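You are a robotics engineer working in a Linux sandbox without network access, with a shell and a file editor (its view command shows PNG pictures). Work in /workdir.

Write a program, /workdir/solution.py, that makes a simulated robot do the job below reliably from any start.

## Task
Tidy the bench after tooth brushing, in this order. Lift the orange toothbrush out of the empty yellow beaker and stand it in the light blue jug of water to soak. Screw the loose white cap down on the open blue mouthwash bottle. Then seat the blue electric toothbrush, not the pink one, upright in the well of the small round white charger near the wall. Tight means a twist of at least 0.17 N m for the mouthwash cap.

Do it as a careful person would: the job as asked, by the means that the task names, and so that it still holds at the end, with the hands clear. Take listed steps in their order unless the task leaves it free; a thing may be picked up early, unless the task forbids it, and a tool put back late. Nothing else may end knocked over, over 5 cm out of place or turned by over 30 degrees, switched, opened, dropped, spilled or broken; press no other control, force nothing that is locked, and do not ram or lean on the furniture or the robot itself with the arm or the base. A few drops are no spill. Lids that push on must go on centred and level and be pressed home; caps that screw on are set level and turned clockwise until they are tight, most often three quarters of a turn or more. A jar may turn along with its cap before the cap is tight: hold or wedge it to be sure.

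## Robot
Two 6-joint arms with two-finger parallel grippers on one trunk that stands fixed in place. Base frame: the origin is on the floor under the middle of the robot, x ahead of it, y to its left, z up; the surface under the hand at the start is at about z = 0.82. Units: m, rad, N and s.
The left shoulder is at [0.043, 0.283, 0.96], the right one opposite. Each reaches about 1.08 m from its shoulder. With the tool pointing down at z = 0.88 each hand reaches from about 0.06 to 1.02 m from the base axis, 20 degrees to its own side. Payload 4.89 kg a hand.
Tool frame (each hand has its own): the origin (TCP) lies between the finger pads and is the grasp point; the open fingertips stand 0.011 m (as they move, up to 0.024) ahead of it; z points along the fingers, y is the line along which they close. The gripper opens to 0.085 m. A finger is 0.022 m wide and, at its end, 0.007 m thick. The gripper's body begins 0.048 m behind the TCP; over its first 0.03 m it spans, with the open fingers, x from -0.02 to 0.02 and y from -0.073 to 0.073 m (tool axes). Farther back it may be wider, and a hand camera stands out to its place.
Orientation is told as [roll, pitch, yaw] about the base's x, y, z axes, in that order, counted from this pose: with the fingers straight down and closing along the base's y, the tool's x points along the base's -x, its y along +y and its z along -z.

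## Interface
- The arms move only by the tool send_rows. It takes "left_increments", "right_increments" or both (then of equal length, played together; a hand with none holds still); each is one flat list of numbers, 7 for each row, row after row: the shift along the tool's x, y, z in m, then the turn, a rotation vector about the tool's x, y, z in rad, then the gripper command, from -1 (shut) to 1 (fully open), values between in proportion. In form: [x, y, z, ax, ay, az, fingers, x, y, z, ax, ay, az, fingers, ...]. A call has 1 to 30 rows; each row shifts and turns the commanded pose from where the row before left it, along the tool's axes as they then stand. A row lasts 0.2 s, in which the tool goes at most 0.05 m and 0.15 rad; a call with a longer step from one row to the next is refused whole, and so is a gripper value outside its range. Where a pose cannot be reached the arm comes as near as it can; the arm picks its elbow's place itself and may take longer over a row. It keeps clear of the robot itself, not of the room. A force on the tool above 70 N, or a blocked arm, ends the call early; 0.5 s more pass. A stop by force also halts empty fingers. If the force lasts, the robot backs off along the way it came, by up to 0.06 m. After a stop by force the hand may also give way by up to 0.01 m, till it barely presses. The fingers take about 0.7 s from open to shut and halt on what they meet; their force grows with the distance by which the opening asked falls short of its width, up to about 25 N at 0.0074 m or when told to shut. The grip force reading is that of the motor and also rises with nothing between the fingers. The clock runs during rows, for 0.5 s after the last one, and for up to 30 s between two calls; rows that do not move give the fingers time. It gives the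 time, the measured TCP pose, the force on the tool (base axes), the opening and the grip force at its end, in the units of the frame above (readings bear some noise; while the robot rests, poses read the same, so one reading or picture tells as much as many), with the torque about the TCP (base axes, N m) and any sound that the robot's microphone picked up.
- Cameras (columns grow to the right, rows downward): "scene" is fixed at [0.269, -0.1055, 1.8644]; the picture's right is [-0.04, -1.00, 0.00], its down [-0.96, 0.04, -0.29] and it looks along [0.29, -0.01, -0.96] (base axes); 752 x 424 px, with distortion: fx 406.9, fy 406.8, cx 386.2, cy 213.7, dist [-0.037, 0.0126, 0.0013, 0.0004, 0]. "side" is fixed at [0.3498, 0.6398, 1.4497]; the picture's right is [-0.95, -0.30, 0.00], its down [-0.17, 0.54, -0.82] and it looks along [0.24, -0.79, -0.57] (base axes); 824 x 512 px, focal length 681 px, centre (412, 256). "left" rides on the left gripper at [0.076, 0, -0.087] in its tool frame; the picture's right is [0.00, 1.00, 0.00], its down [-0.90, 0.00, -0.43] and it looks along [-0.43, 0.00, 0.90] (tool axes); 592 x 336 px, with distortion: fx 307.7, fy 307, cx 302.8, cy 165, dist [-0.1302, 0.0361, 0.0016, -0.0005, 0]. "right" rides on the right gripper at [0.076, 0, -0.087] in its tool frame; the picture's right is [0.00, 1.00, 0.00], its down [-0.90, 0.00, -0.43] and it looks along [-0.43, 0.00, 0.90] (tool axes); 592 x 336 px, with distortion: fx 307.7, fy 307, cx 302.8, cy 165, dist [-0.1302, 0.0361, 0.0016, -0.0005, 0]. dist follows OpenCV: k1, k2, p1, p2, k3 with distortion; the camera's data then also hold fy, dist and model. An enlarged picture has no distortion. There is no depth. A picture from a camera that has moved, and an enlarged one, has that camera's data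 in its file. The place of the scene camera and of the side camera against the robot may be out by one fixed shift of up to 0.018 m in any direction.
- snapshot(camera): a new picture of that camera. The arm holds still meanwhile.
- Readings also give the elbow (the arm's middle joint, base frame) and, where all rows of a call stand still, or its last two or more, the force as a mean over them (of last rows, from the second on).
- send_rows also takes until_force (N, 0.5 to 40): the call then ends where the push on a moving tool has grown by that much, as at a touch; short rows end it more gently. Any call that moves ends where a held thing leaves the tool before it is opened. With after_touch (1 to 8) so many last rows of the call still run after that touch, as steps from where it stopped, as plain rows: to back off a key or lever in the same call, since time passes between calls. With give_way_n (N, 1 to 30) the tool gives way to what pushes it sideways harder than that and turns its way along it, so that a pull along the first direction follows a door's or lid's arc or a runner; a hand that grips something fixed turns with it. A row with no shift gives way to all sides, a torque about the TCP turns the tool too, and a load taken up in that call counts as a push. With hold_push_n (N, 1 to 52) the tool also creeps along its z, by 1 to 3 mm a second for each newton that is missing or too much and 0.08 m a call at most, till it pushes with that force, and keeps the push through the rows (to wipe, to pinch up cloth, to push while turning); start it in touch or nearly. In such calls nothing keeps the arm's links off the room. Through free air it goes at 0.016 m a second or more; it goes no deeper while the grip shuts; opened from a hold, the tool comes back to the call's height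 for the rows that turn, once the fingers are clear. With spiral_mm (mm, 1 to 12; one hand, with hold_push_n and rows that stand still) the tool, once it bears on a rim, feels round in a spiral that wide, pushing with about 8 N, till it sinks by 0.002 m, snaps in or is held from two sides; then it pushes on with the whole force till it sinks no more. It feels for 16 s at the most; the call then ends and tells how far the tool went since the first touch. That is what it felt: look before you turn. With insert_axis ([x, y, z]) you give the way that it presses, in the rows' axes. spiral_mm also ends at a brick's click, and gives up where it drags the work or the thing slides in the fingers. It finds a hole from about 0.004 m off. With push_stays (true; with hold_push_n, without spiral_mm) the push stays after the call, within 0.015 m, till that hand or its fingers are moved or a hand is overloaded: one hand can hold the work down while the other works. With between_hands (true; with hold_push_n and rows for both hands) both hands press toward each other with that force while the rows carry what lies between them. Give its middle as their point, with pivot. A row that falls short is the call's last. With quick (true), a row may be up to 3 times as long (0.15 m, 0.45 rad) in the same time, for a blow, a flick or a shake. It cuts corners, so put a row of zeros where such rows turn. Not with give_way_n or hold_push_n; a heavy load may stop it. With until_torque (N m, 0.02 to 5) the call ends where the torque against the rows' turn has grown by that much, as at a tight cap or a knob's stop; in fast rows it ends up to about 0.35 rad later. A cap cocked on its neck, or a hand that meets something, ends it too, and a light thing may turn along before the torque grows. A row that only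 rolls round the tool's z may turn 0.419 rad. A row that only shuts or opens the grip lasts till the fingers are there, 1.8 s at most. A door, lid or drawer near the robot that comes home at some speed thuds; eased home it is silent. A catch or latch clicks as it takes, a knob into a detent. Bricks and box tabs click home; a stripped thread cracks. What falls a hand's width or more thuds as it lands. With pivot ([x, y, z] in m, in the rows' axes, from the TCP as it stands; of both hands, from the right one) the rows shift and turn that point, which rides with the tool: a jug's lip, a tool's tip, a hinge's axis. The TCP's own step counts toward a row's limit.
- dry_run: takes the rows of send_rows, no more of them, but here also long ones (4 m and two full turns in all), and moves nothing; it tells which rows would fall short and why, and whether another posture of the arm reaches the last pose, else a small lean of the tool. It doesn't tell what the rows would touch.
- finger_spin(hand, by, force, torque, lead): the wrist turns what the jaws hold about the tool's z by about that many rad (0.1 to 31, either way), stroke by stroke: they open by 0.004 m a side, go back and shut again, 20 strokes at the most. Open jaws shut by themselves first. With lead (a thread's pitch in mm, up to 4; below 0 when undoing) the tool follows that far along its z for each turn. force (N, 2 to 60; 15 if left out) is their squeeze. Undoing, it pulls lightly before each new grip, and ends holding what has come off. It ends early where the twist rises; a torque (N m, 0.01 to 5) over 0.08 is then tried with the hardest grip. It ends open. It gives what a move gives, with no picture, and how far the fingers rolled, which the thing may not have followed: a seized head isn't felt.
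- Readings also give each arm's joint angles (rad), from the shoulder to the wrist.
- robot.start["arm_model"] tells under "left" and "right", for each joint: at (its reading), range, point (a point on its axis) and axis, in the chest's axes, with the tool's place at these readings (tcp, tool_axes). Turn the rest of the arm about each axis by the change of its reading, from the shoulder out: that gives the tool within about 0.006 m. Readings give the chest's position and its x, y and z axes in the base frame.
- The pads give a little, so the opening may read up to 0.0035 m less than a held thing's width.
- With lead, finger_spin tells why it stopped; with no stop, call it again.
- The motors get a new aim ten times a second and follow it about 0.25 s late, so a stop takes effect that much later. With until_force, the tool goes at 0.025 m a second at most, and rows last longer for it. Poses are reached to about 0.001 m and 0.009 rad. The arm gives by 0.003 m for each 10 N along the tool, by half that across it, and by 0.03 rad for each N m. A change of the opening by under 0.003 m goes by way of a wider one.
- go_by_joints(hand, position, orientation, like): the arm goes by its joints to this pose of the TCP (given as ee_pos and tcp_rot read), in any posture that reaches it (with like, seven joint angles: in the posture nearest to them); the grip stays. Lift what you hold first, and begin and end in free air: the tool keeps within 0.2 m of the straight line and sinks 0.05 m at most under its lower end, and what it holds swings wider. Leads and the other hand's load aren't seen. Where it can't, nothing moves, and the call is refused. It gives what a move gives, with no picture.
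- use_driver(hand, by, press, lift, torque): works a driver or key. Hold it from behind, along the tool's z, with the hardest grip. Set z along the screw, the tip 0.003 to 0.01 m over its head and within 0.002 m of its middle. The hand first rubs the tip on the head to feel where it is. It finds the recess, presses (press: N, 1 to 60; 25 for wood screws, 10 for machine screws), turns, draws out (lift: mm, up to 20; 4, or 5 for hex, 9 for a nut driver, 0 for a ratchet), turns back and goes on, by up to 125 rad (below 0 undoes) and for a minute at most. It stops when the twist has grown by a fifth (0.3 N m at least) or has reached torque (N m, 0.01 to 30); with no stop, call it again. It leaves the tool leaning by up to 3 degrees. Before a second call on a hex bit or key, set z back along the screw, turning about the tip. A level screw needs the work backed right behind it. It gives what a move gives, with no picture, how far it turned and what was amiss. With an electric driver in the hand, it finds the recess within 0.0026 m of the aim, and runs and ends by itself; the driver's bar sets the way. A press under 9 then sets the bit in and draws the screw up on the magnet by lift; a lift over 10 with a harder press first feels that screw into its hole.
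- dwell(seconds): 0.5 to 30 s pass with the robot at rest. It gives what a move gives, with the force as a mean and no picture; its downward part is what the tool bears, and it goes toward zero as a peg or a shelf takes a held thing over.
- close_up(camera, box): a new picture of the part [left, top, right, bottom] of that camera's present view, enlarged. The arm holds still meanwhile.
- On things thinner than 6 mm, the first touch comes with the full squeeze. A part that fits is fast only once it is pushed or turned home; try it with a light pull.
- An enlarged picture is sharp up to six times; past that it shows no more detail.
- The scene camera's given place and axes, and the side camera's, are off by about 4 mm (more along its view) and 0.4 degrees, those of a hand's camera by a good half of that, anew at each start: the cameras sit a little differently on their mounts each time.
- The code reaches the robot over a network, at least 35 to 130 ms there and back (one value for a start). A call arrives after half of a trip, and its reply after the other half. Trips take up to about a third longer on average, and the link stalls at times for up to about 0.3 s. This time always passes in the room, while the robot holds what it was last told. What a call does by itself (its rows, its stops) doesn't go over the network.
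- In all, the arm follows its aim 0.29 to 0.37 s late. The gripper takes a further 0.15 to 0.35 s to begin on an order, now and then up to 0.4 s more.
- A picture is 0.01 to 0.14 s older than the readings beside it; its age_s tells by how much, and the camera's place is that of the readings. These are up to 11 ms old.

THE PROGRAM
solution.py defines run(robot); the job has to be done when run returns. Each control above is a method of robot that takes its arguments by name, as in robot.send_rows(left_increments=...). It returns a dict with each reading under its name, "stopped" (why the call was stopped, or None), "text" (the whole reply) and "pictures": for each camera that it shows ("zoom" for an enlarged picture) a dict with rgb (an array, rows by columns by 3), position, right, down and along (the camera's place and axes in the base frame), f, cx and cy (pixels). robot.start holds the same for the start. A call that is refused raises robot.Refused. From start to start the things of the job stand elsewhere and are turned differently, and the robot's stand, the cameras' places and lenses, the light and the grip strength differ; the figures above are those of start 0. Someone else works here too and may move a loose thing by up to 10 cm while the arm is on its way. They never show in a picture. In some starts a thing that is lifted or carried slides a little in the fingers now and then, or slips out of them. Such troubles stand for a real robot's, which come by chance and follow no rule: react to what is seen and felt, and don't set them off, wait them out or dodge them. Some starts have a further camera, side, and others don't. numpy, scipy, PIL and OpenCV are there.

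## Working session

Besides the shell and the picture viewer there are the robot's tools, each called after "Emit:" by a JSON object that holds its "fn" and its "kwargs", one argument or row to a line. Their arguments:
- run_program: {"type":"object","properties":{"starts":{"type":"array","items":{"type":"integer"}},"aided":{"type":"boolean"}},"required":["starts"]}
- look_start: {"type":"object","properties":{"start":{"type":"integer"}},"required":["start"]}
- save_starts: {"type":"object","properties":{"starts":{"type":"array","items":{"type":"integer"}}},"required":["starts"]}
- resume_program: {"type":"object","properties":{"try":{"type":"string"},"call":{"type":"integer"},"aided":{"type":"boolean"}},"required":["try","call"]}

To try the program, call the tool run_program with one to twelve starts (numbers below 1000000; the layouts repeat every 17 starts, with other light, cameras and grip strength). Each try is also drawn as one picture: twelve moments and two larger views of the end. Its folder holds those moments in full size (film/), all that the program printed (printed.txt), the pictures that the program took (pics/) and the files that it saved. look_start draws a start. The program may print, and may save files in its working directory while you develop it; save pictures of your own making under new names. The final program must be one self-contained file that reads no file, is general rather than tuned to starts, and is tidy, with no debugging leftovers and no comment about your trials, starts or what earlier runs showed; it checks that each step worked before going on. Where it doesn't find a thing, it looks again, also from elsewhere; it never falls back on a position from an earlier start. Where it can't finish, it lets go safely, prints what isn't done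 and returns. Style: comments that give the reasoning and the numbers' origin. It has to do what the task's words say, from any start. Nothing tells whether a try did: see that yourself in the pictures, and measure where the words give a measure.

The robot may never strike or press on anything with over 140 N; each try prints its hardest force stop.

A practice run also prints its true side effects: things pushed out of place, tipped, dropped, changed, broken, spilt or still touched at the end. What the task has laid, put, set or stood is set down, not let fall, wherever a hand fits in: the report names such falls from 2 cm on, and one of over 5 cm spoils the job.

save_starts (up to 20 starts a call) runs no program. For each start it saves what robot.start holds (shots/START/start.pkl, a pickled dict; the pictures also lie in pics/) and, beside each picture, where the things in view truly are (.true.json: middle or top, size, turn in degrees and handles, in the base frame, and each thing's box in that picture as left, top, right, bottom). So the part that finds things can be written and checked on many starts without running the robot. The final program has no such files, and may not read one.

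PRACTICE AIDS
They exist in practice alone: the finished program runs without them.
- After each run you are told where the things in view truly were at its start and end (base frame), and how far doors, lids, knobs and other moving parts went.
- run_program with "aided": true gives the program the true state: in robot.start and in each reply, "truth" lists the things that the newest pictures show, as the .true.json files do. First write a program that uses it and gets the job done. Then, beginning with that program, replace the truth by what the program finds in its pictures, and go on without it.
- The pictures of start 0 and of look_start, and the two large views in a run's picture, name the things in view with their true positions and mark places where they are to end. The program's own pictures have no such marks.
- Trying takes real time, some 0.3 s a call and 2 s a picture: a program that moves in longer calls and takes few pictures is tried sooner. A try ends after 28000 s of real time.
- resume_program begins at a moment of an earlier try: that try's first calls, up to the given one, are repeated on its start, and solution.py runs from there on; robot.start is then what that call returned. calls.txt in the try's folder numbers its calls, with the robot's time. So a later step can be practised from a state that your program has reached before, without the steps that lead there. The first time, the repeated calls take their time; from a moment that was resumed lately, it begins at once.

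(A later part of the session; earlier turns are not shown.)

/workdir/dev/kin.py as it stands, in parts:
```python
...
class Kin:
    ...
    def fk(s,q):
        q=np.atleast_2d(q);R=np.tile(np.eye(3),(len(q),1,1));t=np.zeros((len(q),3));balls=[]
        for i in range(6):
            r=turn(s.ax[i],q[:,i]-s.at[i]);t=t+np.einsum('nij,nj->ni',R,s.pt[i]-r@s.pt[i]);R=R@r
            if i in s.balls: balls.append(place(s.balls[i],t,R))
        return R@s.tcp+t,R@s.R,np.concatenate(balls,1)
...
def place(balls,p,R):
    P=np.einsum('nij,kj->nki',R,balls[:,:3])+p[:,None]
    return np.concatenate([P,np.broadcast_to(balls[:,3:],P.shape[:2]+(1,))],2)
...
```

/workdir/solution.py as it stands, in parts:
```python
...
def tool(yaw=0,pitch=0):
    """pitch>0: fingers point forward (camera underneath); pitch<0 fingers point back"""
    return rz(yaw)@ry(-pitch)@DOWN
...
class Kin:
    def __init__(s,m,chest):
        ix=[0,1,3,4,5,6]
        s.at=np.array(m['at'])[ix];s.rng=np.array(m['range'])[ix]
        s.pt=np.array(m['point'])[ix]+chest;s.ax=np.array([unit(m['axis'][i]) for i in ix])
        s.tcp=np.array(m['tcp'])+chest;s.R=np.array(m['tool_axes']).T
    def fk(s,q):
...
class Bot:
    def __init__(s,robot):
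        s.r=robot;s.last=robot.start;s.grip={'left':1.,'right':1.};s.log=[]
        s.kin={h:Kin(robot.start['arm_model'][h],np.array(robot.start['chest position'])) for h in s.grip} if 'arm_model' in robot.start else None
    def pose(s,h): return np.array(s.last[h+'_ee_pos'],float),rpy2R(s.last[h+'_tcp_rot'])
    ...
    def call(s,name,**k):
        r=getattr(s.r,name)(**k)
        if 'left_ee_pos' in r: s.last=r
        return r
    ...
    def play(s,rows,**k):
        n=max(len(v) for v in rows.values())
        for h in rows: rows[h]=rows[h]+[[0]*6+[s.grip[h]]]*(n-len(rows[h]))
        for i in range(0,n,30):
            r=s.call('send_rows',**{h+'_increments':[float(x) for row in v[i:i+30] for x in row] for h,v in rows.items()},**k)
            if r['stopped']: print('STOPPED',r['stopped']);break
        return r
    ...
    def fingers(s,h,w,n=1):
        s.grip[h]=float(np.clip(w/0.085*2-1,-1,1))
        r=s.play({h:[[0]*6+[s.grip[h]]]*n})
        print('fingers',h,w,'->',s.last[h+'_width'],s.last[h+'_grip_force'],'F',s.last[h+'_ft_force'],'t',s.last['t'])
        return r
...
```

```bash
cd /workdir
cat > dev/p1_motion.py <<'E'
import cv2
import numpy as np
from scipy.ndimage import map_coordinates
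from scipy.optimize import least_squares
from scipy.spatial.transform import Rotation

# ---------------------------------------------------------------------------
# Geometry. A pose is (x, y, z, yaw, pitch): the fingers always close along a
# level line. Pitch 0 points them down; a positive pitch points them toward the
# heading `yaw` with the camera underneath, a negative one away from it with
# the camera on top.
# ---------------------------------------------------------------------------
deg = np.radians
UP = np.array([0.0, 0.0, 1.0])
FINGERS_DOWN = np.diag([-1.0, 1.0, -1.0])
BENCH = 0.82                                # height of the bench, from the brief
FULL_OPEN = 0.085
CAMERA_AT = np.array([0.076, 0.0, -0.087])  # hand camera in the tool frame
CAMERA_SQUINT = deg(25.5)                   # its view leans this far toward the fingers


class Trouble(Exception):
    """A step did not go as planned; the message says what was seen or felt."""


def unit(v):
    v = np.asarray(v, float)
    return v / np.linalg.norm(v, axis=-1, keepdims=True)


def turn(axis, angle):
    """Rotation matrix about an axis, or a stack of them for an array of angles."""
    return Rotation.from_rotvec(np.multiply.outer(angle, np.asarray(axis, float))).as_matrix()


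def angle_about(axis, a, b):
    """The signed turn about `axis` that takes a to b."""
    def dot(u, v):
        return np.sum(u * v, -1)
    return np.arctan2(dot(np.cross(a, b), axis), dot(a, b) - dot(a, axis) * dot(b, axis))


def wrap(angle):
    return (angle + np.pi) % (2 * np.pi) - np.pi


def heading(angle):
    return np.array([np.cos(angle), np.sin(angle), 0.0])


def bearing(v):
    return np.arctan2(v[1], v[0])


def apart(a, b):
    """Level distance between two places."""
    return float(np.hypot(a[0] - b[0], a[1] - b[1]))


def make_pose(point, yaw, pitch):
    return np.array([*point, yaw, pitch], float)


def tool_axes(pose):
    pose = np.asarray(pose)
    return turn(UP, pose[..., 3]) @ turn([0, 1, 0], -pose[..., 4]) @ FINGERS_DOWN


def shifted(pose, by):
    return pose + np.array([*by, 0.0, 0.0])


def raised(pose, by):
    return shifted(pose, by * UP)


def backed(pose, by):
    """The pose drawn back along its own fingers."""
    return shifted(pose, -by * tool_axes(pose)[:, 2])


def view_pose(target, distance, yaw, slant):
    """The hand camera looks at `target`, its view slanted off plumb toward `yaw`."""
    pose = make_pose(target, yaw, slant - CAMERA_SQUINT)
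    sight = np.sin(slant) * heading(yaw) - np.cos(slant) * UP
    return shifted(pose, -distance * sight - tool_axes(pose) @ CAMERA_AT)


def dense(way, step, swing):
    """Poses along straight legs through `way`, at most `step` m and `swing` rad apart."""
    out = [way[0]]
    for a, b in zip(way, way[1:]):
        count = max(np.linalg.norm((b - a)[:3]) / step, np.linalg.norm((b - a)[3:]) / swing)
        out.extend(np.linspace(a, b, int(np.ceil(max(count, 1))) + 1)[1:])
    return np.array(out)


# ---------------------------------------------------------------------------
# Clearance. The robot is a cloud of balls (x, y, z, radius); the things on the
# bench are upright posts (x, y, radius, top).
# ---------------------------------------------------------------------------
def beads(a, b, radius, gap=None):
    count = int(np.linalg.norm(np.subtract(b, a)) / (gap or 0.8 * radius)) + 2
    return np.c_[np.linspace(a, b, count), np.full(count, radius)]


def fingertip(width):
    """How far the tips stand ahead of the TCP: the linkage swings them forward as it shuts."""
    return np.interp(width, [0.03, 0.04, 0.06, 0.085], [0.024, 0.023, 0.019, 0.011])


def hand_balls(width):
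    """The hand's outline in the tool frame, as measured in side and front views of it."""
    tip, half = fingertip(width), width / 2
    parts = [beads([0, 0, -0.125], [0, 0, -0.2], 0.042),              # body and flange
             beads([0, -0.022, -0.072], [0, 0.022, -0.072], 0.026),    # palm
             beads([-0.044, 0, -0.098], [-0.044, 0, -0.106], 0.024),   # cable box
             beads([0.04, 0, -0.12], [0.07, 0, -0.105], 0.008, 0.015),  # camera stalk
             [[0.081, 0, -0.098, 0.021]]]                              # camera
    for side in (1, -1):
        for x in (-0.005, 0.005):
            pad, root = [x, side * (half + 0.006), tip - 0.006], [x, side * (half + 0.007), tip - 0.036]
            joint, knuckle = [x, side * (half + 0.022), tip - 0.05], [x, side * 0.058, tip - 0.092]
            parts += [beads(pad, root, 0.007, 0.011), beads(joint, knuckle, 0.012, 0.015),
                      [[x, side * (half + 0.007), tip - 0.048, 0.012]]]
    return np.vstack(parts)


def place(balls, origins, axes):
    """The balls carried to each of a stack of frames."""
    centres = np.einsum('nij,kj->nki', axes, balls[:, :3]) + origins[:, None]
    return np.concatenate([centres, np.broadcast_to(balls[:, 3:], centres.shape[:2] + (1,))], 2)


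def gap_to_posts(balls, posts):
    posts, balls = np.asarray(posts, float), balls[..., None, :]
    side = np.hypot(balls[..., 0] - posts[:, 0], balls[..., 1] - posts[:, 1]) - posts[:, 2]
    top = balls[..., 2] - posts[:, 3]
    gap = np.where((side > 0) & (top > 0), np.hypot(side, top), np.maximum(side, top))
    return (gap - balls[..., 3]).min((-1, -2))


def gap_to_balls(balls, others):
    a, b = balls[..., :3], others[:, :3]
    squared = np.sum(a * a, -1)[..., None] + np.sum(b * b, -1) - 2 * a @ b.T
    return (np.sqrt(squared.clip(0)) - balls[..., 3:] - others[:, 3]).min((-1, -2))


class Linkage:
    """One arm's kinematics, from the arm_model that the robot gives."""
    JOINTS = [0, 1, 3, 4, 5, 6]             # the third of the seven readings is a dummy

    def __init__(self, model, chest):
        self.home, self.limits = np.array(model['at'])[self.JOINTS], np.array(model['range'])[self.JOINTS]
        self.points = p = np.array(model['point'])[self.JOINTS] + chest
        self.axes = a = unit(np.array(model['axis'])[self.JOINTS])
        self.tcp = np.array(model['tcp']) + chest
        self.tool = Rotation.from_matrix(np.array(model['tool_axes']).T).as_matrix()
        self.wrist = w = p[4] + a[4] * ((p[5] - p[4]) @ a[4])    # where the last two axes cross
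        elbow = p[2] + a[1] * ((p[1] - p[2]) @ a[1])

        def beyond(start, end):             # a joint's housing ends past the crossing of the axes
            return end + 0.018 * unit(end - start)
        self.links = {1: np.vstack([beads(p[1], elbow, 0.062), beads(elbow, p[2], 0.062)]),
                      2: beads(p[2], p[3], 0.046),
                      3: beads(beyond(p[4], p[3]), p[4], 0.046),
                      4: np.vstack([beads(beyond(w, p[4]), w, 0.046), beads(p[5], beyond(p[5], w), 0.046)])}

    def balls(self, joints):
        axes, origins, out = np.tile(np.eye(3), (len(joints), 1, 1)), np.zeros((len(joints), 3)), []
        for i in range(5):
            step = turn(self.axes[i], joints[:, i] - self.home[i])
            origins = origins + np.einsum('nij,nj->ni', axes, self.points[i] - step @ self.points[i])
            axes = axes @ step
            if i in self.links:
                out.append(place(self.links[i], origins, axes))
        return np.concatenate(out, 1)

    def solve(self, poses):
        """Joint angles for the poses in the posture of the start, and which of them are sound."""
        p, a, across = self.points, self.axes, self.axes[1]

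        def flat(v, axis):
            return v - np.multiply.outer(v @ axis, axis)
        spin = tool_axes(poses) @ self.tool.T
        # The wrist keeps a fixed offset from the plane of the arm, which gives the first joint.
        wrist = poses[:, :3] + spin @ (self.wrist - self.tcp) - p[0]
        offset = across @ (self.wrist - p[0]) / np.linalg.norm(flat(wrist, a[0]), axis=1)
        side = np.sign(angle_about(a[0], across, self.wrist - p[0]))
        base = angle_about(a[0], across, wrist) - side * np.arccos(offset.clip(-1, 1))
        undo = turn(a[0], -base)
        wrist, spin = np.einsum('nij,nj->ni', undo, wrist) + p[0], undo @ spin
        # The next three joints are parallel: their sum points the fifth axis square to the tool.
        total = angle_about(across, np.cross(across, a[5]), np.cross(across, spin @ a[5]))
        reach = flat(wrist - turn(across, total) @ (self.wrist - p[4]) - p[1], across)
        upper, fore = flat(p[2] - p[1], across), flat(p[4] - p[2], across)
        bend = angle_about(across, upper, fore)
        cosine = (np.sum(reach ** 2, 1) - upper @ upper - fore @ fore) / (2 * np.sqrt(upper @ upper * (fore @ fore)))
        elbow = np.sign(bend) * np.arccos(cosine.clip(-1, 1)) - bend
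        shoulder = angle_about(across, upper + turn(across, elbow) @ fore, reach)
        spin = turn(across, -total) @ spin
        fifth = angle_about(a[4], a[5], spin @ a[5])
        sixth = angle_about(a[5], a[4], turn(a[4], -fifth) @ spin @ a[4])
        joints = self.home + np.c_[base, shoulder, elbow * np.sign(across @ a[2]),
                                   (total - shoulder - elbow) * np.sign(across @ a[3]), fifth, sixth]
        middle = self.limits.mean(1)
        joints = wrap(joints - middle) + middle
        # Stay off the stops and off the singular postures: wrist over the base,
        # elbow straight, fifth joint straight.
        sound = ((joints > self.limits[:, 0] + 0.12) & (joints < self.limits[:, 1] - 0.12)).all(1)
        sound &= (np.abs(offset) < 0.7) & (cosine < np.cos(0.3)) & (np.abs(np.sin(joints[:, 4])) > 0.25)
        return joints, sound


class Room:
    """What stands where, as far as it has been seen."""

    def __init__(self):
        self.posts = {'mast': [(-0.02, 0.0, 0.06, 2.0)]}     # the robot's own camera mast
        self.wall = np.inf

    def gap(self, balls, skip=()):
        posts = [p for name, group in self.posts.items() if name not in skip for p in group]
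        gap = gap_to_posts(balls, posts)
        if 'bench' not in skip:
            # The bench's height is known far better than the places of the things.
            gap = np.minimum(gap, (balls[..., 2] - balls[..., 3]).min(-1) - BENCH + 0.012)
        # The shelf stands 0.12 m out from the wall, its underside 0.43 m above the bench.
        to_wall = self.wall - balls[..., 0]
        to_shelf = np.hypot((to_wall - 0.12).clip(0), (BENCH + 0.43 - balls[..., 2]).clip(0))
        return np.minimum(gap, (np.minimum(to_wall, to_shelf) - balls[..., 3]).min(-1))


# ---------------------------------------------------------------------------
# Motion
# ---------------------------------------------------------------------------
class Link:
    """The line to the robot, with its newest readings."""

    def __init__(self, robot):
        self.robot, self.readings = robot, robot.start

    def call(self, name, **arguments):
        try:
            reply = getattr(self.robot, name)(**arguments)
        except self.robot.Refused as refusal:
            raise Trouble(f'{name} was refused: {refusal}') from refusal
        if 'left_ee_pos' in reply:
            self.readings = reply
        #DBG
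        if reply.get('stopped'): print('   stopped:', reply['stopped'])
        #END
        return reply


class Arm:
    def __init__(self, name, link, room):
        self.name, self.link, self.room = name, link, room
        start = link.robot.start
        self.linkage = Linkage(start['arm_model'][name], np.array(start['chest position']))
        self.asked = FULL_OPEN      # the opening last commanded
        self.load = None            # balls of the held thing in the tool frame
        self.other = None
        self.mount = np.zeros(6)    # the camera's shift and turn off its stated place

    def read(self, what):
        return np.array(self.link.readings[f'{self.name}_{what}'], float)

    @property
    def width(self):
        return float(self.read('width'))

    @property
    def axes(self):
        return Rotation.from_euler('xyz', self.read('tcp_rot')).as_matrix() @ FINGERS_DOWN

    @property
    def pose(self):
        yaw = bearing(self.axes[:, 1]) - np.pi / 2
        along = self.axes[:, 2]
        return make_pose(self.read('ee_pos'), wrap(yaw), np.arctan2(along @ heading(yaw), -along[2]))

    def to_tool(self, point):
        return (np.asarray(point) - self.read('ee_pos')) @ self.axes

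    def to_base(self, point):
        return self.read('ee_pos') + np.asarray(point) @ self.axes.T

    # ----- planning -----
    def body(self, poses, width=None):
        """Balls of the arm and hand at each pose, and whether the arm can take it."""
        poses = np.atleast_2d(poses)
        joints, sound = self.linkage.solve(poses)
        hand = place(hand_balls(self.width if width is None else width), poses[:, :3], tool_axes(poses))
        # The hand must also miss the arm's own base and upper arm.
        links = self.linkage.balls(joints)
        sound &= gap_to_posts(hand, [(*self.linkage.points[0, :2], 0.1, self.linkage.points[0, 2] + 0.08)]) > 0
        return np.concatenate([links, hand], 1), joints, sound

    def gaps(self, poses, width=None, skip=(), load=None, other=None):
        """Least distance at each pose to the room and to the other arm; -1 where out of reach."""
        poses = np.atleast_2d(poses)
        balls, _, sound = self.body(poses, width)
        gap = self.room.gap(balls, skip)
        if load is not None:
            carried = place(load, poses[:, :3], tool_axes(poses))
            gap = np.minimum(gap, self.room.gap(carried, (*skip, 'bench')))
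        if 'arm' not in skip:
            gap = np.minimum(gap, gap_to_balls(balls, self.other.body(self.other.pose)[0][0] if other is None else other))
        return np.where(sound, gap, -1.0)

    def way_gaps(self, way, **options):
        poses = dense(way, 0.015, 0.1)
        joints, _ = self.linkage.solve(poses)
        if np.abs(np.diff(joints, axis=0)).max() > 0.8:     # a joint would have to pass its stop
            return np.full(len(poses), -1.0)
        return self.gaps(poses, **options)

    def route(self, start, goal, want=0.03, **options):
        """The lowest way up, across and down that keeps `want` clear, else the clearest one.

        Returns (way, gap). Where an end is itself tighter than `want`, the way need
        not be clearer than that end.
        """
        want = min(want, self.gaps([start, goal], **options).min() - 0.002)
        yaw = start[3] + wrap(goal[3] - start[3])
        best = None, -1.0
        for end_yaw in (yaw, yaw - np.copysign(2 * np.pi, yaw - start[3])):
            end = make_pose(goal[:3], end_yaw, goal[4])
            top = max(start[2], end[2])
            ways = [[start, end]]
            for height in top + np.array([0.0, 0.03, 0.06, 0.1, 0.15, 0.2, 0.26, 0.32]):
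                a, b = raised(start, height - start[2]), raised(end, height - end[2])
                ways.append([start, a, b, end])
                # Turn the hand, or draw it in, half way: at full stretch some turns are out of reach.
                hub = make_pose([0.47, np.clip((a[1] + b[1]) / 2, -0.35, 0.35), height], *(a + b)[3:] / 2)
                ways.append([start, a, hub, b, end])
            for way in ways:
                gap = self.way_gaps(way, **options).min()
                if gap >= want and gap > -1:
                    return way, gap
                if gap > best[1] + 0.002:
                    best = way, gap
        return best

    # ----- moving -----
    def send(self, rows, **options):
        grip = 2 * self.asked / FULL_OPEN - 1
        flat = [float(value) for row in rows for value in (*row, grip)]
        return self.link.call('send_rows', **{f'{self.name}_increments': flat}, **options)

    def follow(self, way, step=0.04, swing=0.13, **options):
        """Play straight legs from the present pose through `way`; returns why it stopped, if it did."""
        poses = dense([make_pose(self.pose[:3], way[0][3] + wrap(self.pose[3] - way[0][3]), self.pose[4]), *way],
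                      step, swing)[1:]
        # 29 rows and a still one, in which the arm settles, make a call. Each call
        # starts from the measured pose, so errors do not add up.
        for first in range(0, len(poses), 29):
            point, axes, rows = self.read('ee_pos'), self.axes, []
            for pose in poses[first:first + 29]:
                new = tool_axes(pose)
                rows.append([*(pose[:3] - point) @ axes, *Rotation.from_matrix(axes.T @ new).as_rotvec()])
                point, axes = pose[:3], new
            stopped = self.send(rows + [np.zeros(6)], **options)['stopped']
            if stopped or self.miss(pose) > 0.008:
                return stopped or 'it fell short'
        return None

    def miss(self, pose):
        """How far the hand is off a pose, a turn counting as it would 0.15 m from the TCP."""
        twist = Rotation.from_matrix(self.axes.T @ tool_axes(pose)).magnitude()
        return max(np.linalg.norm(pose[:3] - self.pose[:3]), 0.15 * twist)

    def move(self, *way, **options):
        stopped = self.follow(way, **options)
        if stopped:
            raise Trouble(f'the {self.name} arm did not arrive: {stopped}')

    def settle(self, pose, within=0.0008):
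        """Long moves land 1 to 2 mm off, short ones 0.5 mm: creep onto the pose."""
        for _ in range(3):
            if self.miss(pose) < within:
                break
            self.move(pose)

    def travel(self, goal, step=0.04, swing=0.13, **options):
        way, gap = self.route(self.pose, goal, load=self.load, **options)
        #DBG
        print(f'   {self.name} travel to', np.round(goal[:3], 3), np.degrees(goal[3:]).round(), 'gap', round(gap, 3), 'legs', way and len(way) - 1, 't', self.link.readings['t'])
        #END
        if gap < min(0.003, self.gaps(self.pose, load=self.load, **options)[0] - 0.002) or way is None:
            raise Trouble(f'there is no clear way for the {self.name} arm')
        self.move(*way[1:], step=step, swing=swing)

    def set_fingers(self, width):
        self.asked = width
        self.send([np.zeros(6)] * 2)
        return self.width

    def feel_down(self, depth, force):
        """Sink by up to `depth` till the push grows by `force`; says whether it did.

        A stop takes effect 0.3 s late, so rows of 1.2 mm overshoot by under 2 mm.
        """
        return self.follow([raised(self.pose, -depth)], step=0.0012, until_force=force)
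E
cat > dev/x4.py <<'E'

def run(robot):
    np.set_printoptions(precision=4,suppress=True,linewidth=160)
    link=Link(robot);room=Room();L,R=Arm('left',link,room),Arm('right',link,room);L.other,R.other=R,L
    def truth(names=('toothbrush','mouthwash cap','mouthwash bottle','electric toothbrush','toothbrush charger well')):
        for t in link.call('snapshot',camera='scene')['truth']:
            if t['name'] in names and t.get('size',[0])[0] not in(.038,.06): print('      ',{k:v for k,v in t.items() if k not in('box','size')})
    def st(a,tag): print(tag,a.pose,'w',a.width,a.read('grip_force'),'F',a.read('ft_force'),'T',a.read('torque'),'t',link.readings['t'])
    s=np.array([.05,0,0,0])
    P={'green':[(.605,.22,.03,.965),(.605,.22,.02,.991)],'soap':[(.615,.1,.032,.945),(.615,.1,.018,.985),(.585,.1,.01,.985)],'pink':[(.72,.135,.015,.975),(.716,.135,.011,1.063)],'blue':[(.72,.2,.015,.975),(.716,.2,.011,1.063)],
     'st':[(.845,.305,.056,.94),(.93,.305,.025,1.08),(.905,.305,.025,1.08)],'lamp':[(x,y,.04,.925) for x in(.8,.85,.89) for y in(-.03,.03,.075)],'beaker':[(.45,-.07,.035,.91)],'cap':[(.42,.08,.015,.838)]}
    room.posts.update({k:np.array(v)+s for k,v in P.items()});room.wall=1.09
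    jug=np.array([.477,-.501,.824]);bot=np.array([.46,.249,0]);cap=np.array([.47,.08,.838]);eb=np.array([.77,.2,0]);ch=np.array([.925,.175,0])
    room.posts['jug']=[(*jug[:2],.05,.97)];room.posts['bottle']=[(*bot[:2],.022,.928)]
    L.travel(make_pose([.45,.5,1.15],0,0))
    # step 1
    g=backed(make_pose([.5,-.072+.091-.02,.914],deg(90),deg(-45)),.008)
    R.asked=.04;R.travel(backed(g,.06));R.move(g,step=.02);R.set_fingers(0);st(R,'grasp')
    R.move(raised(g,.04),step=.015);st(R,'lift');truth(['toothbrush'])
    head=(np.array([.5,-.072-.091,.914])-g[:3])@tool_axes(g);R.load=beads([0,0,0],head,.008)
    e=make_pose(jug,deg(90),deg(39));e=shifted(e,-tool_axes(e)@head)
    R.travel(raised(e,.18),step=.03,swing=.1);truth(['toothbrush']);link.call('snapshot',camera='right')
    R.move(raised(e,.012),step=.02);st(R,'in');print(e)
    R.feel_down(.025,2.5);st(R,'touch');print(link.readings['text'][-300:]);truth(['toothbrush'])
    R.set_fingers(.04);R.load=None;st(R,'open');R.move(backed(R.pose,.06));truth(['toothbrush']);link.call('snapshot',camera='right')
    room.posts['jug']=[(*jug[:2],.06,1.01)]
    # step 2
    h=make_pose(bot+[0,.01,.872],deg(-90),deg(58))
    L.asked=.07;L.travel(backed(h,.07));L.move(h,step=.015);st(L,'pre');L.set_fingers(0);st(L,'hold');truth(['mouthwash bottle'])
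    c=make_pose(cap+[0,0,.011],deg(90),0)
    R.asked=.045;R.travel(raised(c,.06));R.move(c,step=.015);R.settle(c);R.set_fingers(0);st(R,'cap')
    R.move(raised(c,.03));link.call('snapshot',camera='right');truth(['mouthwash cap'])
    n=make_pose(bot+[0,0,.93+.011],deg(130),0)
    R.travel(raised(n,.04),skip=['bottle']);R.settle(raised(n,.022));link.call('snapshot',camera='right');st(R,'over')
    R.feel_down(.03,3);st(R,'touch');st(L,' L');truth(['mouthwash cap']);link.call('snapshot',camera='right')
    for k in range(10):
        r=R.send([[0,0,0,0,0,deg(10)]]*8,hold_push_n=5,until_torque=.22);st(R,f'stroke {k}');st(L,' L');print('     ',[l for l in r['text'].split('\n') if not l.startswith(('left_','right_','chest','t:'))]);truth(['mouthwash cap','mouthwash bottle'])
        if r['stopped']: break
        R.set_fingers(.04);p=R.pose;p[3]=deg(130);R.move(p);R.set_fingers(0);st(R,'  regrip')
    link.call('snapshot',camera='right')
    R.set_fingers(.045);R.move(raised(R.pose,.08));truth(['mouthwash cap','mouthwash bottle']);R.travel(make_pose([.45,-.3,1.15],0,0))
    L.set_fingers(.07);L.move(backed(L.pose,.08))
    # step 3
    g=make_pose(eb+[0,.006,.962],deg(-95),deg(48))
    L.asked=.05;L.travel(backed(g,.07));L.move(g,step=.015);L.settle(g);L.set_fingers(0);st(L,'ebrush');link.call('snapshot',camera='left')
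    foot=(eb+[0,0,.82]-g[:3])@tool_axes(g);L.load=beads(foot+(UP*.014)@tool_axes(g),foot+(UP*.23)@tool_axes(g),.014)
    del room.posts['blue']
    L.move(raised(g,.06),step=.015);st(L,'lift');truth(['electric toothbrush'])
    e=make_pose(ch+[0,0,.837],deg(-35),deg(48));e=shifted(e,-tool_axes(e)@foot)
    L.travel(raised(e,.04),step=.02,swing=.08);L.settle(raised(e,.03));link.call('snapshot',camera='left');truth(['electric toothbrush']);st(L,'over')
    L.feel_down(.04,3);st(L,'touch');print(e);truth(['electric toothbrush','toothbrush charger well'])
    L.set_fingers(.045);L.load=None;L.move(backed(L.pose,.08),step=.015);truth(['electric toothbrush','toothbrush charger well']);link.call('snapshot',camera='left')
E
cat dev/p1_motion.py dev/x4.py > solution.py
```

```text
(no output)
```

Emit:
{"fn": "run_program", "kwargs": {
  "starts": [9],
  "aided": true
}}

```text
start 9: the program crashed; ended at 16 s after 7 calls; force stops 0; side effects: none; picture: runs/006_start9/film.png
truly, at the start (base frame, m): toothbrush middle [0.5, -0.072, 0.918], turned -90.0 degrees; jug top [0.477, -0.501, 0.824], turned -43.0 degrees; mouthwash bottle middle [0.46, 0.249, 0.874], turned 67.0 degrees; electric toothbrush middle [0.77, 0.2, 0.941], turned -90.0 degrees; toothbrush charger well top [0.925, 0.175, 0.834], turned -90.0 degrees; mouthwash cap middle [0.655, 0.22, 0.982], turned -90.0 degrees; mouthwash bottle middle [0.655, 0.22, 0.904], turned -90.0 degrees; hand soap pump middle [0.654, 0.1, 0.975], slid to -0.0 (shut 0.0, open 0.012); beaker middle [0.5, -0.07, 0.865], turned -90.0 degrees; toothbrush key middle [0.753, 0.2, 0.92], slid to -0.0 (shut 0.0, open 0.003); hand soap bottle middle [0.665, 0.1, 0.886], turned -90.0 degrees; nail polish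 cap middle [0.65, -0.05, 0.858], turned -90.0 degrees; electric toothbrush middle [0.77, 0.135, 0.941], turned -90.0 degrees; mouthwash cap middle [0.47, 0.08, 0.829], turned -90.0 degrees; nail polish bottle middle [0.65, -0.05, 0.837], turned -90.0 degrees; folded glasses middle [0.65, 0.57, 0.841], turned -85.0 degrees
truly, at the end (base frame, m): toothbrush middle [0.474, -0.192, 0.827], turned -95.0 degrees; mouthwash bottle middle [0.46, 0.249, 0.874], turned 67.0 degrees; electric toothbrush middle [0.77, 0.2, 0.941], turned -90.0 degrees; toothbrush charger well top [0.925, 0.175, 0.834], turned -90.0 degrees; water jug middle [0.489, -0.512, 0.895], turned -43.0 degrees; lipstick cap middle [0.64, -0.42, 0.871], turned -90.0 degrees; lipstick middle [0.64, -0.42, 0.853], turned -90.0 degrees; folded glasses middle [0.65, 0.57, 0.841], turned -85.0 degrees; makeup sponge middle [0.655, -0.35, 0.834]; mouthwash cap middle [0.655, 0.22, 0.982], turned -90.0 degrees; face cream lid middle [0.78, -0.37, 0.866], turned -90.0 degrees; wax pot middle [0.69, -0.222, 0.864], turned -110.0 degrees; beaker middle [0.5, -0.067, 0.865], turned -92.0 degrees; mouthwash bottle middle [0.655, 0.22, 0.904], turned -90.0 degrees; towel tongs middle [0.622, -0.605, 0.828], turned -90.0 degrees; face cream jar middle [0.78, -0.37, 0.844], turned -90.0 degrees
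truly, parts that move: hand soap pump slides from 0 (shut) to 12 (open) mm: -0 at the start, -0 to -0 on the way, -0 at the end; toothbrush key slides from 0 (shut) to 3 (open) mm: -0 at the start, -0 to -0 on the way, -0 at the end
   left travel to [0.45 0.5  1.15] [0. 0.] gap 0.09 legs 1 t 0.0
   right travel to [0.5   0.047 0.962] [ 90. -45.] gap 0.052 legs 1 t 2.2
grasp [ 0.5001  0.0055  0.92    1.569  -0.782 ] w 0.0118 21.1 F [ 0.  -0.3 -0.3] T [0.05 0.   0.  ] t 9.3
lift [ 0.4988  0.004   0.9594  1.5699 -0.789 ] w 0.0118 21.6 F [-0.4  0.4 -0.3] T [0.01 0.   0.  ] t 10.8
       {'name': 'toothbrush', 'centre': [0.499, -0.073, 0.958], 'yaw': -90.0, 'tilt': 0, 'foot_top_z': [0.95, 0.966]}
   right travel to [ 0.477 -0.489  1.171] [90. 39.] gap 0.026 legs 3 t 10.8
   stopped: stopped in row 23 (right hand): the held thing left the tool; the commanded pose is now the measured one
Traceback (most recent call last):
  File "solution.py", line 427, in run
    R.travel(raised(e,.18),step=.03,swing=.1);truth(['toothbrush']);link.call('snapshot',camera='right')
    ~~~~~~~~^^^^^^^^^^^^^^^^^^^^^^^^^^^^^^^^^
  File "solution.py", line 393, in travel
    self.move(*way[1:], step=step, swing=swing)
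    ~~~~~~~~~^^^^^^^^^^^^^^^^^^^^^^^^^^^^^^^^^^
  File "solution.py", line 377, in move
    raise Trouble(f'the {self.name} arm did not arrive: {stopped}')
<run_path>.Trouble: the right arm did not arrive: stopped in row 23 (right hand): the held thing left the tool; the commanded pose is now the measured one
```

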